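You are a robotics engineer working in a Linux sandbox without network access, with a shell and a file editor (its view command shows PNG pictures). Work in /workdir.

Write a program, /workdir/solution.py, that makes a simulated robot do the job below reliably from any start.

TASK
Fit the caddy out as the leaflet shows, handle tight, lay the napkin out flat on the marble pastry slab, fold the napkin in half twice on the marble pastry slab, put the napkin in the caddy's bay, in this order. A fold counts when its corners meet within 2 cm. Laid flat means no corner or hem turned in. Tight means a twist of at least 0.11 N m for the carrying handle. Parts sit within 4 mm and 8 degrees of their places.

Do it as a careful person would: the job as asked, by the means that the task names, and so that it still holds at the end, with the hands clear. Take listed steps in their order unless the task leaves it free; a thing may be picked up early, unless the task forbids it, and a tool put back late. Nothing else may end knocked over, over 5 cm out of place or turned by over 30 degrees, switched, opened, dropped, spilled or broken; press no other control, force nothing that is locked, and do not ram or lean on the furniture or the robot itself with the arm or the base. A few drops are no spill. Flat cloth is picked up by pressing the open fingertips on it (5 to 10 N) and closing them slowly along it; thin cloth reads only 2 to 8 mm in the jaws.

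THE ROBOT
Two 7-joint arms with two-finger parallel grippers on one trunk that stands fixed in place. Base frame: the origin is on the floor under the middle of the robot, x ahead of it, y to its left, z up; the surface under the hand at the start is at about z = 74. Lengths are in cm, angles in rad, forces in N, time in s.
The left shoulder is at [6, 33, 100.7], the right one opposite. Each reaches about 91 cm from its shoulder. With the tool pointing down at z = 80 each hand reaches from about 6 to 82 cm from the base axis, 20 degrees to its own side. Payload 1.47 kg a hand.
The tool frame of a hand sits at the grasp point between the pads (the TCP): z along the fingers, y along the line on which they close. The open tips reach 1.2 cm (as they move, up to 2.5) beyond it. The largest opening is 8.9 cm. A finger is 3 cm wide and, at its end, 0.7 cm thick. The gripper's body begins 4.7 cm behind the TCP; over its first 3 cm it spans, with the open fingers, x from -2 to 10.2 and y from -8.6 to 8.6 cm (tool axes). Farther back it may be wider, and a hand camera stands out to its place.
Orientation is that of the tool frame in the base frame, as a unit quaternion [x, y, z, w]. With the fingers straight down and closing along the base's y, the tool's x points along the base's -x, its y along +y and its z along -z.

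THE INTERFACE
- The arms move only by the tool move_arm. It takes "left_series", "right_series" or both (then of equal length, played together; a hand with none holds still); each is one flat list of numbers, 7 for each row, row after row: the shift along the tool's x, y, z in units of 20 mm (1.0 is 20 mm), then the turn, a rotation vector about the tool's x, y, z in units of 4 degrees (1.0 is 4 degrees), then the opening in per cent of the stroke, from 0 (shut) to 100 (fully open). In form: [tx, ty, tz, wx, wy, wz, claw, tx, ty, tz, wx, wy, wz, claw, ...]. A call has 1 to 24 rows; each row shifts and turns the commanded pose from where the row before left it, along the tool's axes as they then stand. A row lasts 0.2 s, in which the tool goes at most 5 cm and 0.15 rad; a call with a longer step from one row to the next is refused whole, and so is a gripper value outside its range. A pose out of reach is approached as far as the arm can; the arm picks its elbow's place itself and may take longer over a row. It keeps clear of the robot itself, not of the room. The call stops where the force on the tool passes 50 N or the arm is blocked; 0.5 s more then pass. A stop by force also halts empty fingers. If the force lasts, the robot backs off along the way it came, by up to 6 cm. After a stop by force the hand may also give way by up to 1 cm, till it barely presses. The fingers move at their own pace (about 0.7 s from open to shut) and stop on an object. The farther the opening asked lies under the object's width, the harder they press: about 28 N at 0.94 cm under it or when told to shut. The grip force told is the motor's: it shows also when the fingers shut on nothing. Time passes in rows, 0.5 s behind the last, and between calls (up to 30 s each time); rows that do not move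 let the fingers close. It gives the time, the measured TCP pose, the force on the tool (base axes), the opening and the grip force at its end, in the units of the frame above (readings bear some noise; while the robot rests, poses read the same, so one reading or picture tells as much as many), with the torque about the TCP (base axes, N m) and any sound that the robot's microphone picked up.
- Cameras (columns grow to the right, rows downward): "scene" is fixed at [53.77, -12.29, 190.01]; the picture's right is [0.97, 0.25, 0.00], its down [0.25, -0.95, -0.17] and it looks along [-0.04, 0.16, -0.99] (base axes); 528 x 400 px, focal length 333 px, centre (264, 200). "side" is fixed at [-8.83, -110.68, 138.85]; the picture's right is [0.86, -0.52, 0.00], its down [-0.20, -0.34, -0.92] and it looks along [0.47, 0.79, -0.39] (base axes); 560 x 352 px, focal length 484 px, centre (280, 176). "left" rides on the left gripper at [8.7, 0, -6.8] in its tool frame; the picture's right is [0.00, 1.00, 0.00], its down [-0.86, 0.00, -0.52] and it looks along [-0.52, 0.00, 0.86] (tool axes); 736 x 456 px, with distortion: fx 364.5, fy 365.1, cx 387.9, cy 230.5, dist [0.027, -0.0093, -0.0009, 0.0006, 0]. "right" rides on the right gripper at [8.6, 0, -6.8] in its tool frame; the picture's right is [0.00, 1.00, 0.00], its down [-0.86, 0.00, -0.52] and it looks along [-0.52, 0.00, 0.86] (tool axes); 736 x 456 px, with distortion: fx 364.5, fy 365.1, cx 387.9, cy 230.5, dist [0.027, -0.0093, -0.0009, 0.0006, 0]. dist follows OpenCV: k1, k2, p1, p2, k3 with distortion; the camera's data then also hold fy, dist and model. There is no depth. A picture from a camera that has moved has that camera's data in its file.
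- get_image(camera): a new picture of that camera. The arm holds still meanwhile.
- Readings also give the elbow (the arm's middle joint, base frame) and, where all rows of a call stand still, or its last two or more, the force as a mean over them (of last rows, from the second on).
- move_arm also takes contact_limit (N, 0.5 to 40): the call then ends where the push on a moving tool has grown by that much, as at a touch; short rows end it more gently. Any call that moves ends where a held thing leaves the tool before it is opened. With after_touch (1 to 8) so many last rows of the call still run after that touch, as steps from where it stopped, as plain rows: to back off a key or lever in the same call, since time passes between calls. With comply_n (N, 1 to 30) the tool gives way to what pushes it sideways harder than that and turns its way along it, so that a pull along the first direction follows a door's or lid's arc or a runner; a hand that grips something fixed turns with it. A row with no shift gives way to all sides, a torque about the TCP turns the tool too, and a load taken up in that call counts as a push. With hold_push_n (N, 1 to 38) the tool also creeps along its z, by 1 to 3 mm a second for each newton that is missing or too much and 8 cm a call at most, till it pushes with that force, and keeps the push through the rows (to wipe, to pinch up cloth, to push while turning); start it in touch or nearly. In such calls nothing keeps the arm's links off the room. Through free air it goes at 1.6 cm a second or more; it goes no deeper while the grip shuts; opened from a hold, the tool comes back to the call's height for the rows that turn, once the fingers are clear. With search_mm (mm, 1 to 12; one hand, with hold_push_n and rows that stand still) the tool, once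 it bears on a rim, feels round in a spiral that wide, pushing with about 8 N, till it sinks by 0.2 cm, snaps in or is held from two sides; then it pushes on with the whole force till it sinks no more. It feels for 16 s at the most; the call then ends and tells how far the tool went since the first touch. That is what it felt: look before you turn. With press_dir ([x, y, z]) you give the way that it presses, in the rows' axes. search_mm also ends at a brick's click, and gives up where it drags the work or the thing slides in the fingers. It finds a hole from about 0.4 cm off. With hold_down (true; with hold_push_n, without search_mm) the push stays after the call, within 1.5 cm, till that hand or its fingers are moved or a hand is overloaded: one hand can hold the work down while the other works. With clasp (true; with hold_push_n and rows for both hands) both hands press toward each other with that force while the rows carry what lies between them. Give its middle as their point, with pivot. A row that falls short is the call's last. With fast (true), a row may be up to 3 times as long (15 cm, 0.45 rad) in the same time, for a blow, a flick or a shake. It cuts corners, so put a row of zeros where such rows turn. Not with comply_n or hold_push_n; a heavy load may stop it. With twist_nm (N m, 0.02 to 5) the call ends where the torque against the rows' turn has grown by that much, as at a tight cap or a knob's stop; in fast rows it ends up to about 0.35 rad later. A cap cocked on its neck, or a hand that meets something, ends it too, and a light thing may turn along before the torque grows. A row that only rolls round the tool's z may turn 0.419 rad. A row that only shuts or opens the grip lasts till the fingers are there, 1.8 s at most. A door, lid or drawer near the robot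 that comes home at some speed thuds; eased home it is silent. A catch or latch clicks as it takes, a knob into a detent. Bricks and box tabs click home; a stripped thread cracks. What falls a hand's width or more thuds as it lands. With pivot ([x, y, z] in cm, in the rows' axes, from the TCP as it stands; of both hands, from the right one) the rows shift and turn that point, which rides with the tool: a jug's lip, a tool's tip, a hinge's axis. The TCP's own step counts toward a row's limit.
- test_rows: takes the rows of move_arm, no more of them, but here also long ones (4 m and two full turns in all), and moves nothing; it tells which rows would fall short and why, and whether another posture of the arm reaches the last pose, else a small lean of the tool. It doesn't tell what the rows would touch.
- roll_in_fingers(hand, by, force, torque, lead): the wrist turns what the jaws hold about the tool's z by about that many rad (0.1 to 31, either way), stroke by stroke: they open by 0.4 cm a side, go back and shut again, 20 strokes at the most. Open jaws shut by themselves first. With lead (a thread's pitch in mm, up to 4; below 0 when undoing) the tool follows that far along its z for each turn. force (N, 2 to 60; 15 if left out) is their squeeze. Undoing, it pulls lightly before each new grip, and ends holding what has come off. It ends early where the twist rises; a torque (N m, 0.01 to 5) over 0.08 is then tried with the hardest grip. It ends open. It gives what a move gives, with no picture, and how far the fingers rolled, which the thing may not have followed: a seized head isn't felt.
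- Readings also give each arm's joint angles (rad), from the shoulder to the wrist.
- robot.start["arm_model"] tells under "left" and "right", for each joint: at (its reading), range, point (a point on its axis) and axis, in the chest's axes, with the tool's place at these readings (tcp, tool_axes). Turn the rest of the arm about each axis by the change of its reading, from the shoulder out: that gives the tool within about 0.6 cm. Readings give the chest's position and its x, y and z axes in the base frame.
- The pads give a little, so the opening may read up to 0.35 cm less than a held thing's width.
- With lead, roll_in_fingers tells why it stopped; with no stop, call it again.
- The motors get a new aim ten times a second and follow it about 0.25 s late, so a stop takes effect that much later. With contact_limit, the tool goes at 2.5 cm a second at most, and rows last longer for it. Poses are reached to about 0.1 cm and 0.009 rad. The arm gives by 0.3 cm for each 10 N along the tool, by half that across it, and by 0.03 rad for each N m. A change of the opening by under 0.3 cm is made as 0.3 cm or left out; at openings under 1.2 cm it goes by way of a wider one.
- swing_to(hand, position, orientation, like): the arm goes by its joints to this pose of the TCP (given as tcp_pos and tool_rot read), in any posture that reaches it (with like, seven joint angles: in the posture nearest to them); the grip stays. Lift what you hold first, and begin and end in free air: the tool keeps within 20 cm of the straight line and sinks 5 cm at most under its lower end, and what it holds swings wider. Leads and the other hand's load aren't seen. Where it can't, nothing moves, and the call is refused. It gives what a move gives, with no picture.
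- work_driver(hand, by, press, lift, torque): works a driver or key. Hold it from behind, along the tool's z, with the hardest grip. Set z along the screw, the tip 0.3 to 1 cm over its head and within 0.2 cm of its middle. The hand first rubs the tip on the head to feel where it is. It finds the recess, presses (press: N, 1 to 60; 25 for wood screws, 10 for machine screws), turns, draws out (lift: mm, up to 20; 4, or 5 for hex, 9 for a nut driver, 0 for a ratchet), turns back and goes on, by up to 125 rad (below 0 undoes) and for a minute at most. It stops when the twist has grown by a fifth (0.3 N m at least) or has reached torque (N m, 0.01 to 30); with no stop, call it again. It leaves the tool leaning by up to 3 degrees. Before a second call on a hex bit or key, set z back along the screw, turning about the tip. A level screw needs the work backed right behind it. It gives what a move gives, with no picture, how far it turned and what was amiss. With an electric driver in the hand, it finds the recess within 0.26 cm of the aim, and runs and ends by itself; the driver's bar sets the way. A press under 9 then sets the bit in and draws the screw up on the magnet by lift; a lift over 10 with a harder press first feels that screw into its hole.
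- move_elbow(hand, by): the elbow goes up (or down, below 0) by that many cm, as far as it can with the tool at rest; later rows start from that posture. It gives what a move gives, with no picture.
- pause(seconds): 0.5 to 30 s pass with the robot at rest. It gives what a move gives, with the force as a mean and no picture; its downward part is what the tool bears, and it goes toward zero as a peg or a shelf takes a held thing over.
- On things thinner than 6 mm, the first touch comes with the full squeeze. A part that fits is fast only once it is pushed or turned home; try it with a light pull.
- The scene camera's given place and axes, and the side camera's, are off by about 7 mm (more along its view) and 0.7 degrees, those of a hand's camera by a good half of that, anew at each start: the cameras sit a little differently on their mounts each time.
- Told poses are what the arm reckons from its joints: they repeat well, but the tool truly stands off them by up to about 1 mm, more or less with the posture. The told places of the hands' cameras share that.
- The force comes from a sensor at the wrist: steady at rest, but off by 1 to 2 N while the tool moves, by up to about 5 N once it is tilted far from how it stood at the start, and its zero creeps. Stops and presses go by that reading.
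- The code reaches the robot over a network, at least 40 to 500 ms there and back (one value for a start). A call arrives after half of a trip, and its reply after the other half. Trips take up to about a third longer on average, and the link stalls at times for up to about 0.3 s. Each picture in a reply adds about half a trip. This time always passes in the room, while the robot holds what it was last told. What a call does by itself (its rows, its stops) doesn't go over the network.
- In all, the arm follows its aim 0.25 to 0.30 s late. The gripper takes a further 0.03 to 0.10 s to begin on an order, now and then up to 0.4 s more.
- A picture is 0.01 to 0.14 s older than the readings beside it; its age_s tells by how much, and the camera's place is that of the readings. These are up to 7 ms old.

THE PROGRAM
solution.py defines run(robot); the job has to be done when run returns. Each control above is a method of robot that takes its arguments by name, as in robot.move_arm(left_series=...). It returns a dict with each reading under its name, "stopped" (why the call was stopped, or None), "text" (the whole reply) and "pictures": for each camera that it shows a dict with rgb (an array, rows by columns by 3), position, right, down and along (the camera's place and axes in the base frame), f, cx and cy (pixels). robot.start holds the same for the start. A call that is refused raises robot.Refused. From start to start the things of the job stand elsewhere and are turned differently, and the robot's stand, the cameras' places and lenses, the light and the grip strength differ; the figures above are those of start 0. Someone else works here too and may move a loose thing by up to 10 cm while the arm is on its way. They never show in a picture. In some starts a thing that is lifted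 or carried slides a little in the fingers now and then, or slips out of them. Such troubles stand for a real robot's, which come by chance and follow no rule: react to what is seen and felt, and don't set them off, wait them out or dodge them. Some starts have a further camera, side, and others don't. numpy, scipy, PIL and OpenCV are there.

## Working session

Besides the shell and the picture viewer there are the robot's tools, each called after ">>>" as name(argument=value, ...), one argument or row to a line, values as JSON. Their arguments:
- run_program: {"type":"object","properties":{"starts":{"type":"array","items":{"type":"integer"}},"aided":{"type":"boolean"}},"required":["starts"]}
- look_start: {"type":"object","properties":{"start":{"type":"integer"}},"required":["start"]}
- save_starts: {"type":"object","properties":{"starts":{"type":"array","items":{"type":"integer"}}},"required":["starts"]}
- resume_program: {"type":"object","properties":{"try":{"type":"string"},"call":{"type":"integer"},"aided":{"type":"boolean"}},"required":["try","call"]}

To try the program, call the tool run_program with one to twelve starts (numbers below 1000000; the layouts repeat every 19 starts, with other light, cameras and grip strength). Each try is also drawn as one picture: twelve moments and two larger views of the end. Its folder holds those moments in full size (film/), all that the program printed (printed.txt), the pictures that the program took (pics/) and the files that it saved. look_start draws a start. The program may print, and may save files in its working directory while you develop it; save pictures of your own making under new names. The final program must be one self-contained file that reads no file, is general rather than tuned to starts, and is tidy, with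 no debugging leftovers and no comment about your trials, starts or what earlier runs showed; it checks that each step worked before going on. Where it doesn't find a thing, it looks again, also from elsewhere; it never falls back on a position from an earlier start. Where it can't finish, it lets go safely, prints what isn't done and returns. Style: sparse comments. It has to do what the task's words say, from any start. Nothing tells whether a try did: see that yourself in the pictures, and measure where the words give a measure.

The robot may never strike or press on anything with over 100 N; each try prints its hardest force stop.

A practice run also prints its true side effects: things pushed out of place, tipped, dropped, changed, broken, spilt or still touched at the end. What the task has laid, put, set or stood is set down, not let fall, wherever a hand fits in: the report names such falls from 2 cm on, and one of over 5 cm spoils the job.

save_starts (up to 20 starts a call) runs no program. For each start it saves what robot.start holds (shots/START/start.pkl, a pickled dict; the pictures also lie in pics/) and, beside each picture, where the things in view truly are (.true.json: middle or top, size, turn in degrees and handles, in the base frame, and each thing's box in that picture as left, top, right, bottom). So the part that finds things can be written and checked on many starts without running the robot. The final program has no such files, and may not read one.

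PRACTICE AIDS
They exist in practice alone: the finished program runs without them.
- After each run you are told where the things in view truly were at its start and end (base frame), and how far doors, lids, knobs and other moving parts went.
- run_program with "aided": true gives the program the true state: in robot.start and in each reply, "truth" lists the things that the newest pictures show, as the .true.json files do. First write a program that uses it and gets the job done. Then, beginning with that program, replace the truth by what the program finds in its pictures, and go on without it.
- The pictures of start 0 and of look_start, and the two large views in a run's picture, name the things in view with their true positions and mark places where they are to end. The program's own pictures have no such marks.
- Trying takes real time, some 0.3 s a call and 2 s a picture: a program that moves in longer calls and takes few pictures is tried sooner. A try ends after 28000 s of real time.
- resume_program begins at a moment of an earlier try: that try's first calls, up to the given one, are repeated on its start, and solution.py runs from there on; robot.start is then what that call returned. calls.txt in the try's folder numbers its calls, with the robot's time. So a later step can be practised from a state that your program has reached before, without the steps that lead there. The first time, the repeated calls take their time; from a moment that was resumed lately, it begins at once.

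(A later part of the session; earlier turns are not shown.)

```bash
cd /workdir; for s in 57 58 59 60; do echo "=== $s"; cut -c1-220 runs/044_start$s/log.txt | head -90; done
```

```text
=== 57
[47/83] survey [49.56, -19.46] 0.0 74.02 leaf [[80.42, 13.99], 0.71] 0.6000000238418579 {'left': [0.16, -0.04, 1.07, 0.01, 0.0, 0.0], 'right': [0.22, -0.01, 0.35, -0.01, -0.0, -0.0]} {'left': [198.52000427246094, 204.809
[47/83] caddy [0.77, 0.96] [[49.67, 17.39], 186.7] {'centre': [49.7, 17.4, 75.9], 'yaw': -173.0, 'tilt': 0, 'foot_top_z': [75.0, 76.8]}
[52/93] LOOK 10 open 0.31 top 80.5 gaps [11.2, 15.7, 16.7, 18.5, 21.0, 23.0] z [74.1, 74.2, 74.1, 74.1] area 0.3 size [22.42, 14.52] side 14.18 flaws [1.98, 1.68] cut 0 hems [[15, 0.0]]
[52/93] STAGE 0 0
[52/103] LAY tip [63.52, -14.33] 89 0.0 sense 1 ['right'] to [-19.11, 28.13] 105 lean [0.0] [0.0] best [-2, 'tip'] cpu 5.42 tests [1]
[74/170] widths [0.72]
[75/180] widths [0.28]
[84/227] widths [0.28]
[94/255] LOOK 11 open 0.29 top 78.5 gaps [8.5, 11.6, 15.9, 16.3, 27.4, 31.7] z [74.1, 74.1, 75.1, 76.0] area 0.29 size [10.4, 32.76] side 3.25 flaws [2.99, 3.35] cut 0 hems []
[94/255] STAGE 0 1
[94/259] LAY tip [36.12, -18.77] -122 0.0 sense 1 ['right'] to [17.54, -16.53] -45 lean [0.0] [0.0] best [1, 'tip'] cpu 2.25 tests [1]
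[107/291] widths [0.2]
[109/300] widths [0.2]
[120/352] widths [0.2]
[129/370] LOOK 12 open 0.31 top 79.3 gaps [3.4, 5.0, 17.6, 18.8, 21.0, 22.2] z [74.1, 74.1, 74.1, 74.3] area 0.31 size [11.64, 29.54] side 7.65 flaws [2.31, 2.7] cut 0 hems [[8, 1.0], [18, 1.0]]
[129/370] STAGE 0 2
[129/374] LAY part [47.94, -28.86] -131 14.07 sense 1 ['right', 'left'] to [-10.76, -17.0] -90 lean [0.24, 0.12] [0.12, 0.36] best [11, 'part'] cpu 1.72 tests [1]
[147/429] widths [0.16, 1.2]
[149/447] widths [0.16, 1.16]
[159/496] widths [0.16, 0.2]
[174/520] LOOK 13 open 0.58 top 77.2 gaps [19.1, 22.6, 22.8, 24.8, 29.7, 41.7] z [74.1, 75.0, 74.1, 74.5] area 0.59 size [24.89, 29.38] side 17.09 flaws [6.35, 8.47] cut 0 hems [[22, 1.0], [14, 1.0], [9, 1.0], [4, 1.0], 
[174/520] STAGE 0 0
[174/524] LAY part [37.68, -11.32] 114 17.86 sense 1 ['left', 'right'] to [-10.87, 17.0] 90 lean [0.24, 0.12] [0.16, 0.16] best [14, 'part'] cpu 1.21 tests [1, 1]
[198/571] widths [0.16, 0.76]
[200/578] widths [0.16, 0.16]
[208/612] widths [0.16, 0.16]
[224/637] LOOK 14 open 0.72 top 77.3 gaps [20.7, 27.6, 30.8, 33.2, 34.9, 43.0] z [74.1, 74.4, 74.1, 74.8] area 0.73 size [32.84, 23.67] side 22.24 flaws [5.77, 3.97] cut 0 hems [[33, 2.0], [16, 1.0], [26, 1.0], [19, 1.0]
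[224/637] STAGE 0 0
[224/643] LAY hem [27.15, -17.33] 179 28.6 sense 1 ['right', 'left'] to [-19.0, 1.5] -180 lean [0.0, 0.0] [0.0, 0.0] best [30, 'hem'] cpu 1.79 tests [1]
[248/696] widths [0.16, 0.0]
[249/701]   ! stopped in row 1 (left hand): the held thing left the tool; the commanded pose is now the measured one
[264/722] LOOK 15 open 0.72 top 76.5 gaps [21.9, 27.8, 31.7, 32.6, 34.9, 44.1] z [74.1, 74.1, 74.1, 74.4] area 0.73 size [31.58, 24.01] side 22.71 flaws [6.0, 3.27] cut 0 hems [[32, 1.0], [27, 0.5], [23, 0.5]]
[264/722] STAGE 0 1
[264/725] LAY hem [26.03, -18.04] 178 27.27 sense 1 ['right', 'left'] to [-19.0, 1.5] -180 lean [0.24, 0.0] [0.0, 0.0] best [27, 'hem'] cpu 0.14 tests [1]
[288/774] widths [0.2, 0.2]
[289/780] widths [0.2, 0.2]
[299/815] widths [0.2, 0.2]
[313/837] LOOK 16 open 0.97 top 75.0 gaps [32.5, 32.5, 32.6, 32.7, 45.1, 47.0] z [74.1, 74.9, 74.1, 74.2] area 1.01 size [33.66, 32.87] side 31.52 flaws [1.28, 1.53] cut 0 hems [[26, 1.0], [22, 1.0], [33, 1.5], [32, 1.5]
[313/837] STAGE 0 0
[313/984] LAY hem [59.96, -17.58] 0 28.47 sense -1 ['left', 'right'] to [-19.0, -2.5] -180 lean [0.0, 0.0] [0.0, 0.0] best [28, 'hem'] cpu 2.04 tests ['left row 12, 13 (row 12:  the other arm; short by ', 'left row 12, 1
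[342/1031] widths [0.0, 0.16]
[354/1051] LOOK 17 open 0.98 top 75.3 gaps [31.7, 32.5, 33.0, 33.1, 44.9, 47.2] z [74.1, 75.3, 74.1, 74.1] area 1.0 size [32.73, 33.22] side 31.76 flaws [0.69, 1.02] cut 0 hems [[33, 2.0], [32, 2.0], [33, 1.5], [33, 1.5]
[354/1051] STAGE 1 0
[354/1052] LAY fold [59.22, -17.9] 0 27.82 sense -1 ['left', 'right'] to [-18.36, 1.4] -180 lean [0.03, 0.03] [0.0, 0.0] best [3, 'fold'] cpu 0.06 tests [1]
[373/1088] scoop [3.85, 3.83] [7.26, 7.47]
[373/1088] widths [0.0, 0.16]
[387/1113] LOOK 18 open 0.92 top 75.8 gaps [31.0, 31.2, 31.8, 33.3, 44.5, 45.5] z [74.1, 75.8, 74.1, 74.1] area 0.93 size [30.41, 33.01] side 30.63 flaws [1.54, 0.6] cut 0 hems [[33, 2.0], [31, 1.5], [31, 1.0], [21, 0.5]
[387/1113] STAGE 0 0
[387/1114] LAY hem [30.28, -18.93] -179 28.6 sense 1 ['right', 'left'] to [-19.0, 1.5] -180 lean [0.0, 0.0] [0.0, 0.0] best [30, 'hem'] cpu 0.48 tests [1]
[409/1160] widths [0.0, 0.16]
[423/1182] LOOK 19 open 0.97 top 75.8 gaps [31.6, 32.2, 32.3, 32.8, 44.9, 46.2] z [74.1, 75.8, 74.1, 74.4] area 0.98 size [32.1, 33.2] side 31.27 flaws [0.71, 0.75] cut 0 hems [[33, 2.0], [33, 1.5], [32, 1.5], [33, 1.0]]
[423/1182] STAGE 0 0
[423/1183] LAY hem [28.54, -18.66] -179 28.48 sense 1 ['right', 'left'] to [-19.0, 1.5] -180 lean [0.0, 0.0] [0.0, 0.0] best [30, 'hem'] cpu 0.48 tests [1]
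[440/1214] widths [0.0, 0.2]
[454/1237] LOOK 20 open 0.96 top 75.8 gaps [31.8, 32.3, 32.4, 32.5, 44.8, 46.3] z [74.1, 75.8, 74.1, 74.4] area 0.98 size [31.97, 33.19] side 30.43 flaws [0.76, 0.93] cut 0 hems [[33, 2.0], [33, 2.0], [31, 1.5], [33, 1.5
[454/1237] STAGE 0 1
[454/1240] LAY hem [43.02, -33.39] -88 28.26 sense -1 ['right', 'left'] to [-5.5, 18.0] 90 lean [0.0, 0.12] [0.1, 0.0] best [32, 'hem'] cpu 0.9 tests [1]
[477/1288] widths [0.24, 0.2]
[479/1297] widths [0.16, 0.2]
[487/1331] widths [0.16, 0.2]
[502/1359] LOOK 21 open 0.9 top 77.3 gaps [27.7, 30.1, 30.9, 32.9, 42.7, 43.3] z [74.3, 77.3, 74.6, 74.5] area 0.92 size [33.06, 30.01] side 29.5 flaws [0.87, 0.72] cut 0 hems [[30, 2.0], [12, 1.0], [19, 1.0], [33, 1.5],
[502/1359] STAGE 0 2
[502/1362] LAY hem [44.0, -29.77] -90 28.48 sense -1 ['right', 'left'] to [-5.5, 18.0] 90 lean [0.0, 0.12] [0.1, 0.0] best [31, 'hem'] cpu 0.96 tests [1]
[521/1406] widths [0.16, 0.2]
[523/1418] widths [0.16, 0.2]
[531/1466] widths [0.16, 0.2]
[544/1488] LOOK 22 open 0.96 top 75.9 gaps [32.3, 32.5, 32.6, 32.7, 45.8, 46.2] z [74.1, 75.1, 74.1, 75.6] area 0.99 size [32.61, 33.06] side 32.13 flaws [0.75, 0.45] cut 0 hems [[33, 2.0], [32, 2.0], [33, 2.0], [33, 2.0
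[544/1488] STAGE 1 0
[544/1490] LAY fold [58.0, -13.86] 1 27.66 sense -1 ['left', 'right'] to [-19.47, 5.1] -179 lean [0.03, 0.03] [0.0, 0.0] best [3, 'fold'] cpu 0.12 tests [1]
[563/1546] scoop [4.67, 4.54] [6.3, 7.71]
[563/1546] widths [0.04, 0.16]
[576/1577] LOOK 23 open 0.93 top 75.8 gaps [31.3, 31.8, 31.9, 32.4, 44.9, 45.1] z [74.1, 75.6, 74.1, 75.5] area 0.94 size [30.81, 32.98] side 30.39 flaws [1.38, 0.43] cut 0 hems [[31, 1.0], [33, 2.0], [32, 1.0], [20, 1.0
[576/1577] STAGE 0 0
[576/1580] LAY hem [28.83, -15.01] -179 28.13 sense 1 ['right', 'left'] to [-19.0, 1.5] -180 lean [0.0, 0.0] [0.0, 0.0] best [30, 'hem'] cpu 0.51 tests [1]
[599/1634] widths [0.16, 0.2]
[600/1640] widths [0.16, 0.2]
[610/1671] widths [0.16, 0.2]
[624/1691] LOOK 24 open 0.97 top 75.6 gaps [32.0, 32.4, 32.7, 32.8, 45.6, 46.2] z [74.1, 75.6, 74.1, 74.5] area 0.99 size [32.33, 33.26] side 30.91 flaws [0.74, 0.85] cut 0 hems [[33, 2.0], [33, 2.0], [32, 1.5], [33, 1.5
[624/1691] STAGE 0 0
[624/1694] LAY hem [29.08, -17.46] -180 28.35 sense 1 ['right', 'left'] to [-19.0, 1.5] -180 lean [0.0, 0.0] [0.0, 0.0] best [30, 'hem'] cpu 0.66 tests [1]
[641/1724] widths [0.2, 0.2]
[644/1735] widths [0.2, 0.2]
[653/1769] widths [0.2, 0.2]
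[667/1790] LOOK 25 open 0.96 top 75.7 gaps [32.2, 32.5, 32.8, 32.8, 45.8, 46.4] z [74.1, 75.5, 74.1, 74.3] area 0.99 size [33.12, 32.45] side 31.51 flaws [0.95, 0.79] cut 0 hems [[30, 1.0], [32, 1.5], [25, 1.0], [33, 1.0
[667/1790] STAGE 1 0
[667/1791] LAY fold [57.99, -17.64] 0 27.72 sense -1 ['left', 'right'] to [-19.32, 1.68] -180 lean [0.03, 0.03] [0.0, 0.0] best [3, 'fold'] cpu 0.07 tests [1]
[689/1833] scoop [4.83, 5.52] [6.74, 7.33]
[689/1833] widths [0.48, 0.24]
[691/1837]   ! stopped in row 3 (left hand): the held thing left the tool; the commanded pose is now the measured one
[692/1841] widths [0.0, 0.2]
=== 58
[52/87] survey [49.47, -24.48] -0.0 74.11 leaf [[78.97, 19.9], 7.27] 0.5799999833106995 {'left': [0.03, -0.21, 0.11, 0.0, -0.0, 0.0], 'right': [-0.12, -0.14, -0.09, 0.0, -0.0, -0.0]} {'left': [234.33999633789062, 228.570
[52/87] caddy [0.86, 0.9] [[45.2, 9.74], 99.39] {'centre': [45.3, 9.7, 75.9], 'yaw': 100.0, 'tilt': 0, 'foot_top_z': [75.0, 76.8]}
[57/96] LOOK 10 open 0.26 top 80.8 gaps [9.9, 12.3, 14.9, 18.2, 18.9, 21.7] z [74.1, 74.1, 74.1, 74.1] area 0.27 size [20.66, 14.37] side 11.47 flaws [2.11, 1.99] cut 0 hems [[16, 1.0], [16, 1.0]]
[57/96] STAGE 0 0
[57/109] LAY tip [74.88, -36.07] -23 0.0 sense 1 ['right'] to [25.58, -12.26] -30 lean [0.0] [0.0] best [0, 'tip'] cpu 5.87 tests [1, 1, 1]
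[76/145] widths [0.2]
[79/159] widths [0.2]
[90/219] widths [0.2]
[99/241] LOOK 11 open 0.57 top 77.5 gaps [1.0, 20.4, 21.3, 22.1, 23.0, 43.2] z [74.1, 74.1, 74.1, 74.1] area 0.58 size [18.6, 37.33] side 8.43 flaws [4.31, 5.4] cut 0 hems [[18, 1.0], [14, 1.0]]
[99/241] STAGE 0 0
[99/249] LAY part [47.51, -16.56] 109 13.31 sense -1 ['left', 'right'] to [-12.15, -18.0] -90 lean [0.36, 0.24] [0.42, 0.24] best [12, 'part'] cpu 2.72 tests [1, 1, 1]
[114/269]   ! left hand out of reach, approached as far as the arm can: row 7 (row 7: the arm would meet the other arm; short by 2.5 cm and 0.122 rad)
[114/269] HALT a pose is out of reach
[124/293] LOOK 12 open 0.57 top 77.5 gaps [1.0, 20.4, 21.3, 22.1, 23.0, 43.2] z [74.1, 74.1, 74.1, 74.1] area 0.58 size [18.56, 37.32] side 8.46 flaws [4.25, 5.33] cut 0 hems [[18, 1.0], [14, 1.0]]
[124/293] STAGE 0 1
[124/300] LAY part [47.63, -16.79] 109 13.43 sense -1 ['left', 'right'] to [-12.09, -18.0] -90 lean [0.36, 0.24] [0.42, 0.24] best [13, 'part'] cpu 1.88 tests [1, 1, 1]
[138/318]   ! left hand out of reach, approached as far as the arm can: row 7 (row 7: the arm would meet the other arm; short by 2.9 cm and 0.14 rad)
[138/318] HALT a pose is out of reach
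[148/336] LOOK 13 open 0.57 top 77.5 gaps [1.0, 20.4, 21.3, 22.1, 23.0, 43.2] z [74.1, 74.1, 74.1, 74.1] area 0.58 size [18.53, 37.32] side 8.46 flaws [4.35, 5.42] cut 0 hems [[18, 1.0], [14, 1.0]]
[148/336] STAGE 0 2
[148/340] LAY part [47.78, -17.01] 109 13.47 sense 1 ['left', 'right'] to [1.94, 16.0] 90 lean [0.36, 0.24] [0.23, 0.24] best [13, 'part'] cpu 2.42 tests [1]
[159/358]   ! left hand out of reach, approached as far as the arm can: row 15 (row 15: the arm would meet the other arm; short by 4.1 cm and 0.0 rad)
[159/358] HALT a pose is out of reach
[167/374] LOOK 14 open 0.57 top 77.5 gaps [1.0, 20.4, 21.3, 22.1, 23.0, 43.2] z [74.1, 74.1, 74.1, 74.1] area 0.58 size [18.53, 37.26] side 8.56 flaws [4.2, 5.24] cut 0 hems [[17, 1.0], [14, 1.0]]
[167/374] STAGE 0 3
[167/378] LAY tip [41.44, -20.01] 159 0.0 sense 1 ['right'] to [-18.54, -15.53] -135 lean [0.0] [0.0] best [4, 'tip'] cpu 2.12 tests [1]
[183/403] widths [0.2]
[184/409] widths [0.2]
[195/452] widths [0.2]
[204/473] LOOK 15 open 0.68 top 77.7 gaps [5.3, 19.7, 20.7, 23.7, 24.6, 44.0] z [74.1, 74.1, 74.1, 74.3] area 0.71 size [38.13, 21.99] side 12.37 flaws [4.69, 6.63] cut 0 hems [[18, 0.5], [17, 0.5]]
[204/473] STAGE 0 0
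[204/480] LAY part [59.9, -20.06] -1 13.99 sense -1 ['left', 'right'] to [-11.81, -18.0] -90 lean [0.12, 0.24] [0.42, 0.24] best [11, 'part'] cpu 2.24 tests [1, 1]
[234/569] widths [0.0, 0.17]
[248/592] LOOK 16 open 0.67 top 77.7 gaps [6.8, 18.6, 21.0, 21.6, 24.4, 42.3] z [74.1, 74.1, 74.1, 75.0] area 0.69 size [35.33, 22.69] side 18.38 flaws [4.22, 5.75] cut 0 hems [[18, 0.0], [15, 0.5], [19, 0.5]]
[248/592] STAGE 0 1
[248/598] LAY part [60.71, -20.32] -3 14.23 sense -1 ['left', 'right'] to [-11.69, -18.0] -90 lean [0.12, 0.24] [0.42, 0.24] best [11, 'part'] cpu 2.72 tests [1]
[270/638] widths [0.17, 0.2]
[272/647] widths [0.17, 0.2]
[282/692] widths [0.17, 0.2]
[298/724] LOOK 17 open 0.6 top 78.1 gaps [19.2, 23.5, 24.3, 29.3, 31.9, 35.9] z [74.1, 74.1, 74.1, 76.1] area 0.61 size [30.15, 21.76] side 17.4 flaws [3.68, 2.8] cut 0 hems [[30, 1.0], [18, 1.0], [16, 0.0], [11, 0.0]]
[298/724] STAGE 0 2
[298/728] LAY hem [29.79, -27.92] 177 25.78 sense -1 ['right', 'left'] to [16.0, -0.5] 0 lean [0.0, 0.0] [0.0, 0.16] best [27, 'hem'] cpu 1.77 tests [1]
[323/788] widths [0.61, 0.17]
[325/795] widths [0.17, 0.17]
[334/828] widths [0.2, 0.17]
[350/858] LOOK 18 open 0.84 top 76.1 gaps [24.8, 27.9, 30.2, 32.0, 39.1, 41.8] z [74.1, 74.1, 76.0, 74.1] area 0.87 size [30.59, 30.69] side 27.13 flaws [1.86, 2.36] cut 0 hems [[31, 0.5], [14, 0.5], [26, 1.0], [29, 1.0]
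[350/858] STAGE 0 0
[350/863] LAY hem [37.97, -24.51] 173 26.16 sense 1 ['right', 'left'] to [-19.0, -1.5] 180 lean [0.0, 0.0] [0.0, 0.0] best [25, 'hem'] cpu 0.72 tests [1, 1, 1]
[374/907] widths [0.0, 0.51]
[375/913]   ! stopped in row 1 (right hand): the held thing left the tool; the commanded pose is now the measured one
[391/940] LOOK 19 open 0.93 top 75.7 gaps [28.5, 30.4, 32.0, 32.9, 40.2, 46.9] z [74.1, 74.1, 74.1, 74.1] area 0.95 size [31.39, 33.02] side 29.29 flaws [1.23, 1.67] cut 0 hems [[32, 1.0], [33, 1.5], [32, 1.5], [30, 2.0]
[391/940] STAGE 0 0
[391/942] LAY hem [36.92, -23.3] 173 27.8 sense 1 ['right', 'left'] to [-19.0, -1.5] 180 lean [0.0, 0.12] [0.0, 0.0] best [30, 'hem'] cpu 0.59 tests [1]
[415/998] widths [0.0, 0.71]
[416/1003]   ! stopped in row 1 (right hand): the held thing left the tool; the commanded pose is now the measured one
[431/1033] LOOK 20 open 0.93 top 75.7 gaps [28.8, 30.3, 32.3, 33.0, 40.7, 46.9] z [74.1, 74.1, 74.1, 74.1] area 0.96 size [31.85, 32.88] side 29.57 flaws [1.38, 1.84] cut 0 hems [[32, 1.0], [33, 1.5], [32, 1.5], [30, 2.0
[431/1033] STAGE 0 1
[431/1035] LAY hem [67.37, -23.03] -3 25.57 sense -1 ['left', 'right'] to [-19.0, 0.5] 180 lean [0.36, 0.0] [0.0, 0.0] best [31, 'hem'] cpu 0.82 tests [1]
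[455/1090] widths [0.65, 0.51]
[456/1098]   ! stopped in row 4 (left hand): the held thing left the tool; the commanded pose is now the measured one
[458/1103] widths [0.0, 0.17]
[474/1138] LOOK 21 open 0.91 top 77.1 gaps [28.0, 30.0, 32.6, 33.0, 41.1, 46.0] z [74.1, 74.1, 74.1, 74.1] area 0.92 size [32.5, 31.5] side 26.66 flaws [2.62, 3.45] cut 0 hems [[33, 1.0], [29, 0.5], [29, 0.5], [17, 0.5],
[474/1138] STAGE 0 2
[474/1140] LAY hem [40.56, -23.9] 174 28.1 sense 1 ['right', 'left'] to [-19.0, -1.5] 180 lean [0.0, 0.0] [0.0, 0.0] best [31, 'hem'] cpu 0.34 tests [1]
[504/1219] widths [0.2, 0.51]
[506/1228] widths [0.2, 0.17]
[516/1269] widths [0.2, 0.17]
[530/1295] LOOK 22 open 0.98 top 75.5 gaps [29.3, 30.8, 32.2, 32.6, 41.7, 46.5] z [74.1, 74.1, 74.1, 74.1] area 1.0 size [33.19, 32.98] side 28.25 flaws [2.56, 3.52] cut 0 hems [[32, 1.5], [13, 1.0], [28, 1.0], [31, 1.5]
[530/1295] STAGE 0 0
[530/1298] LAY hem [27.81, -27.48] -179 27.85 sense 1 ['right', 'left'] to [-19.0, -1.5] 180 lean [0.0, 0.0] [0.0, 0.0] best [28, 'hem'] cpu 0.87 tests [1]
[549/1331] widths [0.2, 0.17]
[550/1339] widths [0.2, 0.17]
[561/1382] widths [0.2, 0.17]
[575/1410] LOOK 23 open 0.98 top 75.4 gaps [29.5, 30.9, 32.9, 32.9, 42.4, 46.5] z [74.1, 74.1, 74.1, 74.1] area 1.0 size [32.96, 33.12] side 29.91 flaws [2.52, 3.4] cut 0 hems [[33, 2.0], [28, 1.0], [33, 2.0], [29, 1.0]]
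< truncated lines 167-188 >
... [0, 'tip'] cpu 5.9 tests [1, 1, 1]
[75/140] widths [0.16]
[77/152] widths [0.16]
[88/209] widths [0.16]
[97/229] LOOK 11 open 0.3 top 78.8 gaps [5.0, 9.3, 19.6, 20.1, 20.2, 21.6] z [74.1, 76.2, 74.1, 74.2] area 0.3 size [11.53, 30.11] side 3.93 flaws [3.3, 4.15] cut 0 hems [[25, 0.0]]
[97/229] STAGE 0 0
[97/238] LAY part [52.34, -30.58] -114 20.78 sense 1 ['right', 'left'] to [-5.42, -17.0] -90 lean [0.0, 0.24] [0.12, 0.24] best [13, 'part'] cpu 1.65 tests [1]
[122/318] widths [0.19, 0.83]
[124/329] widths [0.19, 0.19]
[135/378] widths [0.19, 0.19]
[150/411] LOOK 12 open 0.42 top 78.3 gaps [3.4, 9.5, 25.2, 26.1, 29.4, 29.6] z [74.1, 74.2, 74.1, 74.1] area 0.43 size [16.44, 28.94] side 16.82 flaws [1.85, 2.58] cut 0 hems [[25, 0.0], [21, 0.0]]
[150/411] STAGE 0 0
[150/419] LAY part [38.39, -23.23] 93 16.95 sense -1 ['left', 'right'] to [1.31, -15.0] -90 lean [0.24, 0.12] [0.36, 0.12] best [13, 'part'] cpu 1.77 tests [1, 1, 1, 1]
[173/473] widths [0.19, 0.0]
[189/505] LOOK 13 open 0.43 top 77.9 gaps [3.7, 9.7, 22.6, 23.7, 29.5, 29.6] z [74.1, 74.2, 74.1, 74.0] area 0.42 size [16.14, 29.13] side 13.02 flaws [1.66, 2.23] cut 0 hems [[21, 0.0], [21, 0.0], [25, 0.0]]
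[189/505] STAGE 0 1
[189/511] LAY tip [48.9, -34.7] -54 0.0 sense 1 ['right'] to [17.52, -15.54] -45 lean [0.0] [0.0] best [1, 'tip'] cpu 2.91 tests [1, 1, 1]
[204/538] widths [0.19]
[205/545] widths [0.19]
[217/585] widths [0.19]
[226/605] LOOK 14 open 0.32 top 78.3 gaps [3.4, 6.4, 19.9, 20.3, 22.6, 23.1] z [74.1, 74.2, 74.1, 74.0] area 0.32 size [12.71, 30.11] side 3.71 flaws [3.32, 4.38] cut 0 hems [[13, 0.0]]
[226/605] STAGE 0 2
[226/610] LAY part [52.34, -19.92] 63 8.9 sense -1 ['left', 'right'] to [5.34, -15.01] -90 lean [0.24, 0.24] [0.42, 0.36] best [5, 'part'] cpu 2.33 tests [1, 1]
[253/697] widths [0.64, 0.51]
[256/712] widths [0.16, 0.16]
[265/766] widths [0.16, 0.16]
[282/797] LOOK 15 open 0.67 top 77.4 gaps [9.3, 12.4, 18.8, 20.3, 26.2, 28.7] z [74.1, 74.1, 74.1, 74.0] area 0.68 size [32.85, 23.94] side 15.42 flaws [4.16, 4.69] cut 0 hems [[25, 0.5], [19, 0.5], [4, 0.5], [15, 0.5]]
[282/797] STAGE 0 0
[282/807] LAY part [37.41, -15.67] 178 20.99 sense 1 ['right', 'left'] to [-6.94, -14.52] -105 lean [0.0, 0.0] [0.12, 0.16] best [14, 'part'] cpu 1.3 tests ['left row 19 (row 19:  the other arm; short by 4.2 ', 1, 1, 1]
[302/839] widths [0.0, 0.0]
[303/843]   ! stopped in row 1 (right hand): the held thing left the tool; the commanded pose is now the measured one
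[318/861] LOOK 16 open 0.66 top 77.5 gaps [9.3, 12.3, 19.8, 20.3, 26.6, 28.8] z [74.1, 74.1, 74.1, 74.0] area 0.68 size [32.54, 24.24] side 15.42 flaws [4.3, 4.62] cut 0 hems [[26, 1.0], [20, 1.0], [15, 0.0]]
[318/861] STAGE 0 1
[318/865] LAY part [37.42, -15.57] 178 21.48 sense -1 ['right', 'left'] to [-6.05, 19.0] 90 lean [0.0, 0.0] [0.16, 0.1] best [16, 'part'] cpu 2.01 tests [1, 1]
[343/921] widths [0.56, 0.0]
[344/926]   ! stopped in row 1 (left hand): the held thing left the tool; the commanded pose is now the measured one
[360/954] LOOK 17 open 0.68 top 77.3 gaps [9.9, 12.8, 20.3, 20.9, 26.9, 28.0] z [74.1, 74.1, 74.2, 74.0] area 0.69 size [32.25, 24.92] side 15.77 flaws [4.42, 4.92] cut 0 hems [[27, 0.5], [20, 1.5], [16, 0.0], [7, 1.0]]
[360/954] STAGE 0 2
[360/963] LAY part [36.9, -16.29] 179 22.23 sense 1 ['right', 'left'] to [-3.34, -14.68] -105 lean [0.0, 0.0] [0.12, 0.16] best [17, 'part'] cpu 1.14 tests ['left row 19 (row 19:  the other arm; short by 4.3 ', 1, 1]
[384/1024] widths [0.56, 0.19]
[386/1033] widths [0.19, 0.19]
[396/1077] widths [0.16, 0.19]
[412/1104] LOOK 18 open 0.87 top 77.1 gaps [24.8, 26.9, 32.0, 32.9, 35.6, 45.3] z [74.1, 74.3, 74.3, 74.1] area 0.88 size [32.75, 29.33] side 25.77 flaws [2.8, 2.98] cut 0 hems [[32, 1.5], [26, 1.0], [28, 0.5], [20, 1.0]
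[412/1104] STAGE 0 0
[412/1110] LAY hem [32.21, -17.78] 164 27.93 sense 1 ['right', 'left'] to [-17.0, -1.49] 180 lean [0.0, 0.0] [0.0, 0.0] best [28, 'hem'] cpu 2.64 tests [1]
[433/1145] widths [0.16, 0.16]
[434/1151] widths [0.16, 0.16]
[444/1184] widths [0.16, 0.16]
[459/1207] LOOK 19 open 0.98 top 75.3 gaps [31.2, 31.2, 31.3, 32.5, 43.1, 46.0] z [74.1, 74.1, 74.3, 74.1] area 0.99 size [32.86, 32.74] side 31.01 flaws [1.02, 1.41] cut 0 hems [[33, 1.5], [32, 1.0], [11, 0.5], [32, 1.0
[459/1207] STAGE 0 0
[459/1220] LAY hem [57.36, -19.54] 1 27.24 sense 1 ['left', 'right'] to [16.0, -1.51] 0 lean [0.12, 0.0] [0.12, 0.0] best [28, 'hem'] cpu 1.38 tests [1, 1, 1, 1]
[483/1256] widths [0.0, 0.0]
[484/1260]   ! stopped in row 1 (left hand): the held thing left the tool; the commanded pose is now the measured one
[502/1282] LOOK 20 open 0.98 top 75.3 gaps [31.3, 31.3, 31.5, 32.6, 43.2, 46.3] z [74.1, 74.1, 74.4, 74.1] area 0.99 size [32.69, 32.9] side 31.38 flaws [0.9, 1.32] cut 0 hems [[33, 1.5], [33, 1.0], [12, 0.5], [29, 0.5],
[502/1282] STAGE 0 1
[502/1291] LAY hem [58.28, -19.83] 1 27.61 sense 1 ['left', 'right'] to [16.0, -1.51] 0 lean [0.12, 0.0] [0.12, 0.0] best [29, 'hem'] cpu 1.41 tests [1, 1, 1]
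[527/1343] widths [0.16, 0.56]
[529/1357] widths [0.16, 0.19]
[538/1417] widths [0.16, 0.19]
[554/1452] LOOK 21 open 0.97 top 75.1 gaps [30.8, 31.0, 32.1, 32.9, 43.5, 46.1] z [74.1, 74.1, 75.1, 74.1] area 0.98 size [32.58, 32.85] side 31.21 flaws [1.07, 1.46] cut 0 hems [[33, 1.5], [32, 1.0], [29, 0.5], [31, 1.0
[554/1452] STAGE 0 2
[554/1457] LAY hem [45.93, -7.26] 93 28.3 sense -1 ['right', 'left'] to [-4.51, -13.0] -90 lean [0.0, 0.36] [0.12, 0.42] best [34, 'hem'] cpu 1.23 tests [1, 1]
[577/1496] widths [0.16, 0.19]
[579/1506] widths [0.16, 0.19]
[587/1555] widths [0.16, 0.19]
[604/1587] LOOK 22 open 0.98 top 75.4 gaps [31.1, 31.3, 33.2, 33.2, 44.1, 46.8] z [74.1, 75.4, 74.1, 74.7] area 0.99 size [32.93, 32.77] side 30.64 flaws [1.23, 1.61] cut 0 hems [[33, 1.5], [33, 2.0], [31, 1.0], [27, 0.5
[604/1587] STAGE 0 3
[604/1592] LAY hem [39.43, -36.09] -97 28.6 sense 1 ['right', 'left'] to [-17.0, -1.49] 180 lean [0.12, 0.0] [0.0, 0.0] best [35, 'hem'] cpu 0.42 tests [1, 1, 1]
[628/1636] widths [0.16, 0.0]
[643/1660] LOOK 23 open 0.98 top 75.4 gaps [31.2, 31.2, 32.4, 32.4, 43.2, 46.6] z [74.1, 75.4, 74.1, 74.8] area 0.99 size [32.63, 32.92] side 31.01 flaws [1.24, 1.64] cut 0 hems [[32, 1.5], [32, 2.0], [29, 0.5], [31, 1.0
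[643/1660] STAGE 0 4
[643/1665] LAY hem [39.7, -37.29] -97 27.66 sense 1 ['right', 'left'] to [-17.0, -1.49] 180 lean [0.0, 0.12] [0.0, 0.0] best [39, 'hem'] cpu 0.31 tests [1, 1, 1]
[663/1697] widths [0.16, 0.19]
[665/1704] widths [0.16, 0.19]
[675/1743] widths [0.16, 0.19]
[689/1766] LOOK 24 open 0.98 top 75.4 gaps [31.3, 31.3, 32.1, 33.0, 43.5, 46.8] z [74.1, 75.4, 74.2, 74.2] area 0.99 size [32.63, 32.99] side 31.21 flaws [1.29, 1.71] cut 0 hems [[32, 2.0], [31, 1.5], [32, 1.5], [29, 0.5
[689/1766] STAGE 0 5
[689/1768] LAY hem [26.09, -20.86] -178 27.4 sense -1 ['right', 'left'] to [16.0, -1.51] 0 lean [0.0, 0.0] [0.0, 0.12] best [33, 'hem'] cpu 0.26 tests [1]
[709/1802] widths [0.19, 0.19]
[711/1809] widths [0.16, 0.19]
[719/1839] widths [0.16, 0.19]
[736/1870] LOOK 25 open 0.89 top 78.8 gaps [26.9, 27.2, 31.4, 31.8, 39.4, 43.5] z [74.1, 74.1, 78.8, 74.4] area 0.9 size [32.74, 29.77] side 28.94 flaws [1.29, 1.83] cut 0 hems [[31, 1.0], [30, 0.5], [28, 0.5]]
[736/1870] STAGE 0 6
[736/1871] LAY hem [61.27, -20.14] -3 28.34 sense 1 ['left', 'right'] to [16.0, -1.51] 0 lean [0.12, 0.0] [0.12, 0.0] best [32, 'hem'] cpu 0.28 tests [1]
[760/1926] widths [0.72, 0.64]
[762/1937] widths [0.19, 0.16]
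=== 60
[46/78] survey [54.57, -29.57] -0.0 73.95 leaf [[83.9, 3.22], -3.39] 0.5 {'left': [-0.14, -0.29, -0.14, -0.0, 0.0, 0.0], 'right': [-0.44, -0.03, 0.24, -0.0, -0.01, 0.01]} {'left': [218.6699981689453, 211.24000549316406, 
[46/79] caddy [0.69, 0.93] [[44.6, 7.44], 186.83] {'centre': [44.6, 7.5, 75.9], 'yaw': -173.0, 'tilt': 0, 'foot_top_z': [75.0, 76.8]}
[50/86] LOOK 10 open 0.26 top 80.0 gaps [11.3, 13.8, 16.6, 17.3, 19.7, 22.3] z [74.1, 74.2, 74.1, 74.1] area 0.26 size [21.19, 13.04] side 11.87 flaws [3.73, 1.35] cut 0 hems []
[50/86] STAGE 0 0
[50/102] LAY tip [78.39, -34.15] -16 0.0 sense 1 ['right'] to [28.13, -5.13] -15 lean [0.24] [0.23] best [-2, 'tip'] cpu 8.94 tests [1, 1]
[71/143] widths [0.19]
[73/156] widths [0.19]
[83/213] widths [0.19]
[92/228] LOOK 11 open 0.56 top 78.5 gaps [13.9, 15.3, 17.0, 26.4, 31.2, 38.8] z [74.3, 74.3, 74.1, 74.1] area 0.56 size [29.32, 22.84] side 17.87 flaws [4.84, 6.34] cut 0 hems [[10, 1.0], [9, 1.0]]
[92/228] STAGE 0 0
[92/240] LAY tip [50.34, -26.56] 123 0.0 sense -1 ['right'] to [17.51, -16.55] -45 lean [0.0] [0.0] best [1, 'tip'] cpu 5.62 tests [1, 1, 1, 1, 1, 1]
[108/265] widths [0.19]
[110/273] widths [0.19]
[119/306] widths [0.19]
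[127/323] LOOK 12 open 0.59 top 76.8 gaps [4.8, 13.4, 16.0, 27.7, 28.1, 40.0] z [74.1, 76.3, 74.1, 76.5] area 0.6 size [20.3, 36.08] side 5.25 flaws [6.85, 9.65] cut 0 hems [[20, 1.0], [16, 1.0]]
[127/323] STAGE 0 0
[127/328] LAY part [44.41, -26.91] 180 15.48 sense 1 ['right', 'left'] to [-13.07, -13.99] -90 lean [0.12, 0.12] [0.24, 0.42] best [13, 'part'] cpu 3.53 tests [1]
[152/377] widths [0.16, 0.8]
[153/386] widths [0.13, 0.16]
[162/429] widths [0.13, 0.19]
[175/458] LOOK 13 open 0.8 top 75.7 gaps [18.4, 24.0, 32.6, 33.3, 38.1, 40.1] z [74.3, 74.1, 74.1, 74.4] area 0.81 size [26.13, 32.91] side 25.14 flaws [1.58, 0.82] cut 0 hems [[28, 2.0], [33, 1.5], [26, 0.5], [22, 1.0]]
[175/458] STAGE 0 0
[175/462] LAY hem [29.06, -30.04] -174 28.17 sense 1 ['right', 'left'] to [-20.0, 2.52] 180 lean [0.0, 0.0] [0.0, 0.0] best [28, 'hem'] cpu 1.59 tests [1]
[196/506] widths [0.16, 0.16]
[197/513] widths [0.16, 0.08]
[207/545] widths [0.16, 0.0]
[220/567] LOOK 14 open 1.0 top 75.7 gaps [32.3, 32.8, 32.9, 33.1, 45.2, 47.4] z [74.2, 75.7, 74.1, 74.7] area 1.01 size [33.13, 33.04] side 32.5 flaws [0.71, 0.53] cut 0 hems [[33, 1.5], [33, 1.5], [33, 2.0], [33, 2.0]]
[220/567] STAGE 0 0
[220/570] LAY hem [33.38, -27.72] 175 28.6 sense 1 ['right', 'left'] to [-20.0, 2.52] 180 lean [0.0, 0.0] [0.0, 0.0] best [30, 'hem'] cpu 0.77 tests [1]
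[242/614] widths [0.16, 0.0]
[259/644] LOOK 16 open 0.98 top 75.7 gaps [31.5, 32.0, 32.6, 33.1, 44.9, 46.4] z [74.2, 75.7, 74.1, 74.1] area 1.0 size [33.18, 32.59] side 30.92 flaws [0.88, 1.18] cut 0 hems [[32, 1.5], [32, 1.5], [33, 2.0], [33, 2.0]]
[259/644] STAGE 0 1
[259/646] LAY hem [63.47, -30.29] -5 28.6 sense 1 ['left', 'right'] to [-5.48, 17.0] 90 lean [0.36, 0.0] [0.12, 0.1] best [31, 'hem'] cpu 1.29 tests [1]
[277/678] widths [0.16, 0.0]
[291/701] LOOK 17 open 0.97 top 76.3 gaps [31.0, 31.2, 32.0, 32.4, 43.5, 46.0] z [74.3, 76.3, 74.1, 74.1] area 0.98 size [33.21, 32.1] side 31.04 flaws [0.74, 1.08] cut 0 hems [[32, 1.5], [32, 1.5], [31, 1.5], [33, 1.5]]
[291/701] STAGE 0 2
[291/702] LAY hem [35.05, -26.63] 171 27.88 sense 1 ['right', 'left'] to [-20.0, 2.52] 180 lean [0.0, 0.12] [0.0, 0.0] best [30, 'hem'] cpu 0.64 tests [1]
[313/748] widths [0.67, 0.19]
[316/758] widths [0.16, 0.19]
[325/792] widths [0.16, 0.19]
[338/816] LOOK 18 open 0.98 top 76.3 gaps [31.7, 31.7, 32.6, 33.1, 44.5, 46.7] z [74.3, 76.3, 74.1, 74.3] area 1.0 size [32.97, 32.87] side 31.5 flaws [0.98, 1.16] cut 0 hems [[33, 1.5], [33, 1.0], [32, 1.5], [33, 1.0]]
[338/816] STAGE 1 0
[338/817] LAY fold [62.16, -27.05] 1 27.57 sense -1 ['left', 'right'] to [-20.57, 2.25] -179 lean [0.12, 0.03] [0.0, 0.0] best [3, 'fold'] cpu 0.08 tests [1]
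[357/852] scoop [3.99, 4.09] [5.65, 6.48]
[357/852] widths [0.16, 0.16]
[359/857] widths [0.16, 0.16]
[363/873] widths [0.16, 0.16]
[376/897] LOOK 19 open 0.43 top 76.5 gaps [4.2, 4.3, 30.5, 31.0, 33.1, 33.2] z [75.2, 76.5, 74.1, 74.1] area 0.42 size [13.89, 33.15] side 12.63 flaws [0.71, 0.84] cut 0 hems [[33, 1.0], [11, 0.5], [14, 0.5]]
[376/897] STAGE 0 0
[376/912] LAY tip [44.17, -42.15] -48 0.0 sense 1 ['right'] to [17.51, -16.55] -45 lean [0.0] [0.0] best [3, 'tip'] cpu 6.1 tests [1, 1, 1, 1, 1, 1, 1, 1]
[395/947] widths [0.24]
[397/959] widths [0.24]
[406/1002] widths [0.24]
[414/1024] LOOK 20 open 0.5 top 78.0 gaps [6.2, 7.2, 20.8, 24.4, 24.4, 29.1] z [74.1, 74.1, 74.1, 74.1] area 0.51 size [18.15, 30.74] side 14.2 flaws [1.8, 2.41] cut 0 hems [[19, 0.0], [15, 0.0], [13, 1.0], [17, 1.0]]
[414/1024] STAGE 0 0
[414/1031] LAY tip [60.04, -48.67] -123 0.0 sense 1 ['right'] to [17.51, -16.55] -45 lean [0.0] [0.0] best [2, 'tip'] cpu 3.46 tests [1, 1, 1, 1]
[430/1061] widths [0.16]
[431/1070] widths [0.16]
[441/1114] widths [0.16]
[449/1133] LOOK 21 open 0.48 top 78.6 gaps [6.7, 11.2, 17.2, 23.8, 28.9, 40.0] z [74.8, 74.1, 75.1, 74.1] area 0.48 size [15.17, 36.74] side 5.27 flaws [3.81, 5.4] cut 0 hems [[12, 1.0], [6, 1.0]]
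[449/1133] STAGE 0 1
[449/1139] LAY tip [44.0, -26.22] -177 0.0 sense -1 ['right'] to [17.51, -16.55] -45 lean [0.0] [0.0] best [4, 'tip'] cpu 2.63 tests [1, 1, 1, 1]
[464/1165] widths [0.0]
[473/1179] LOOK 22 open 0.49 top 78.1 gaps [6.3, 12.5, 17.9, 23.6, 28.1, 40.6] z [74.7, 74.1, 74.4, 74.1] area 0.48 size [15.23, 36.93] side 5.46 flaws [3.83, 5.45] cut 0 hems [[12, 0.0]]
[473/1179] STAGE 0 2
[473/1184] LAY tip [44.61, -26.43] 178 0.0 sense 1 ['right'] to [-14.27, -18.57] -120 lean [0.0] [0.0] best [4, 'tip'] cpu 3.88 tests [1]
[489/1216] widths [0.16]
[490/1223] widths [0.16]
[500/1264] widths [0.16]
[508/1278] LOOK 23 open 0.36 top 77.8 gaps [8.6, 8.9, 9.4, 20.5, 28.3, 28.8] z [74.1, 74.1, 74.1, 74.1] area 0.37 size [30.81, 14.18] side 4.39 flaws [4.15, 5.5] cut 0 hems [[24, 0.0], [11, 1.0], [15, 1.0]]
[508/1278] STAGE 0 3
[508/1282] LAY tip [41.09, -49.21] -146 0.0 sense 1 ['right'] to [17.51, -16.55] -45 lean [0.0] [0.0] best [3, 'tip'] cpu 2.21 tests [1]
[522/1314] widths [0.19]
[523/1323] widths [0.19]
[533/1378] widths [0.19]
[541/1408] LOOK 24 open 0.33 top 76.5 gaps [6.6, 8.5, 14.9, 20.9, 26.1, 34.5] z [75.4, 74.3, 74.1, 74.5] area 0.32 size [10.8, 34.44] side 4.76 flaws [2.83, 3.6] cut 0 hems [[26, 0.0], [8, 0.0]]
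[541/1408] STAGE 0 4
[541/1412] LAY tip [58.61, -24.51] 72 0.0 sense 1 ['right'] to [28.13, -5.13] -15 lean [0.0] [0.23] best [16, 'part'] cpu 1.07 tests [1, 1]
[553/1457] widths [0.19]
[555/1471] widths [0.19]
[564/1546] widths [0.19]
[573/1570] LOOK 25 open 0.24 top 77.5 gaps [6.2, 6.3, 13.7, 14.0, 17.6, 18.7] z [75.5, 77.5, 74.1, 76.6] area 0.23 size [13.72, 20.49] side 3.81 flaws [3.99, 5.6] cut 0 hems [[8, 1.0], [4, 1.0]]
[573/1570] STAGE 0 5
[573/1575] LAY tip [63.09, -36.06] -175 0.0 sense -1 ['right'] to [17.51, -16.55] -45 lean [0.0] [0.0] best [4, 'tip'] cpu 1.28 tests [1, 1, 1, 1]
[587/1622] widths [0.29]
[589/1630] widths [0.29]
[598/1670] widths [0.29]
[606/1694] LOOK 26 open 0.38 top 77.1 gaps [6.5, 6.5, 19.4, 22.8, 25.9, 29.2] z [74.1, 74.1, 74.7, 75.1] area 0.38 size [13.74, 31.74] side 8.53 flaws [2.97, 4.17] cut 0 hems []
[606/1694] STAGE 0 6
[606/1697] LAY tip [55.45, -26.16] 104 0.0 sense -1 ['right'] to [17.51, -16.55] -45 lean [0.0] [0.0] best [13, 'tip'] cpu 0.46 tests [1, 1, 1]
```

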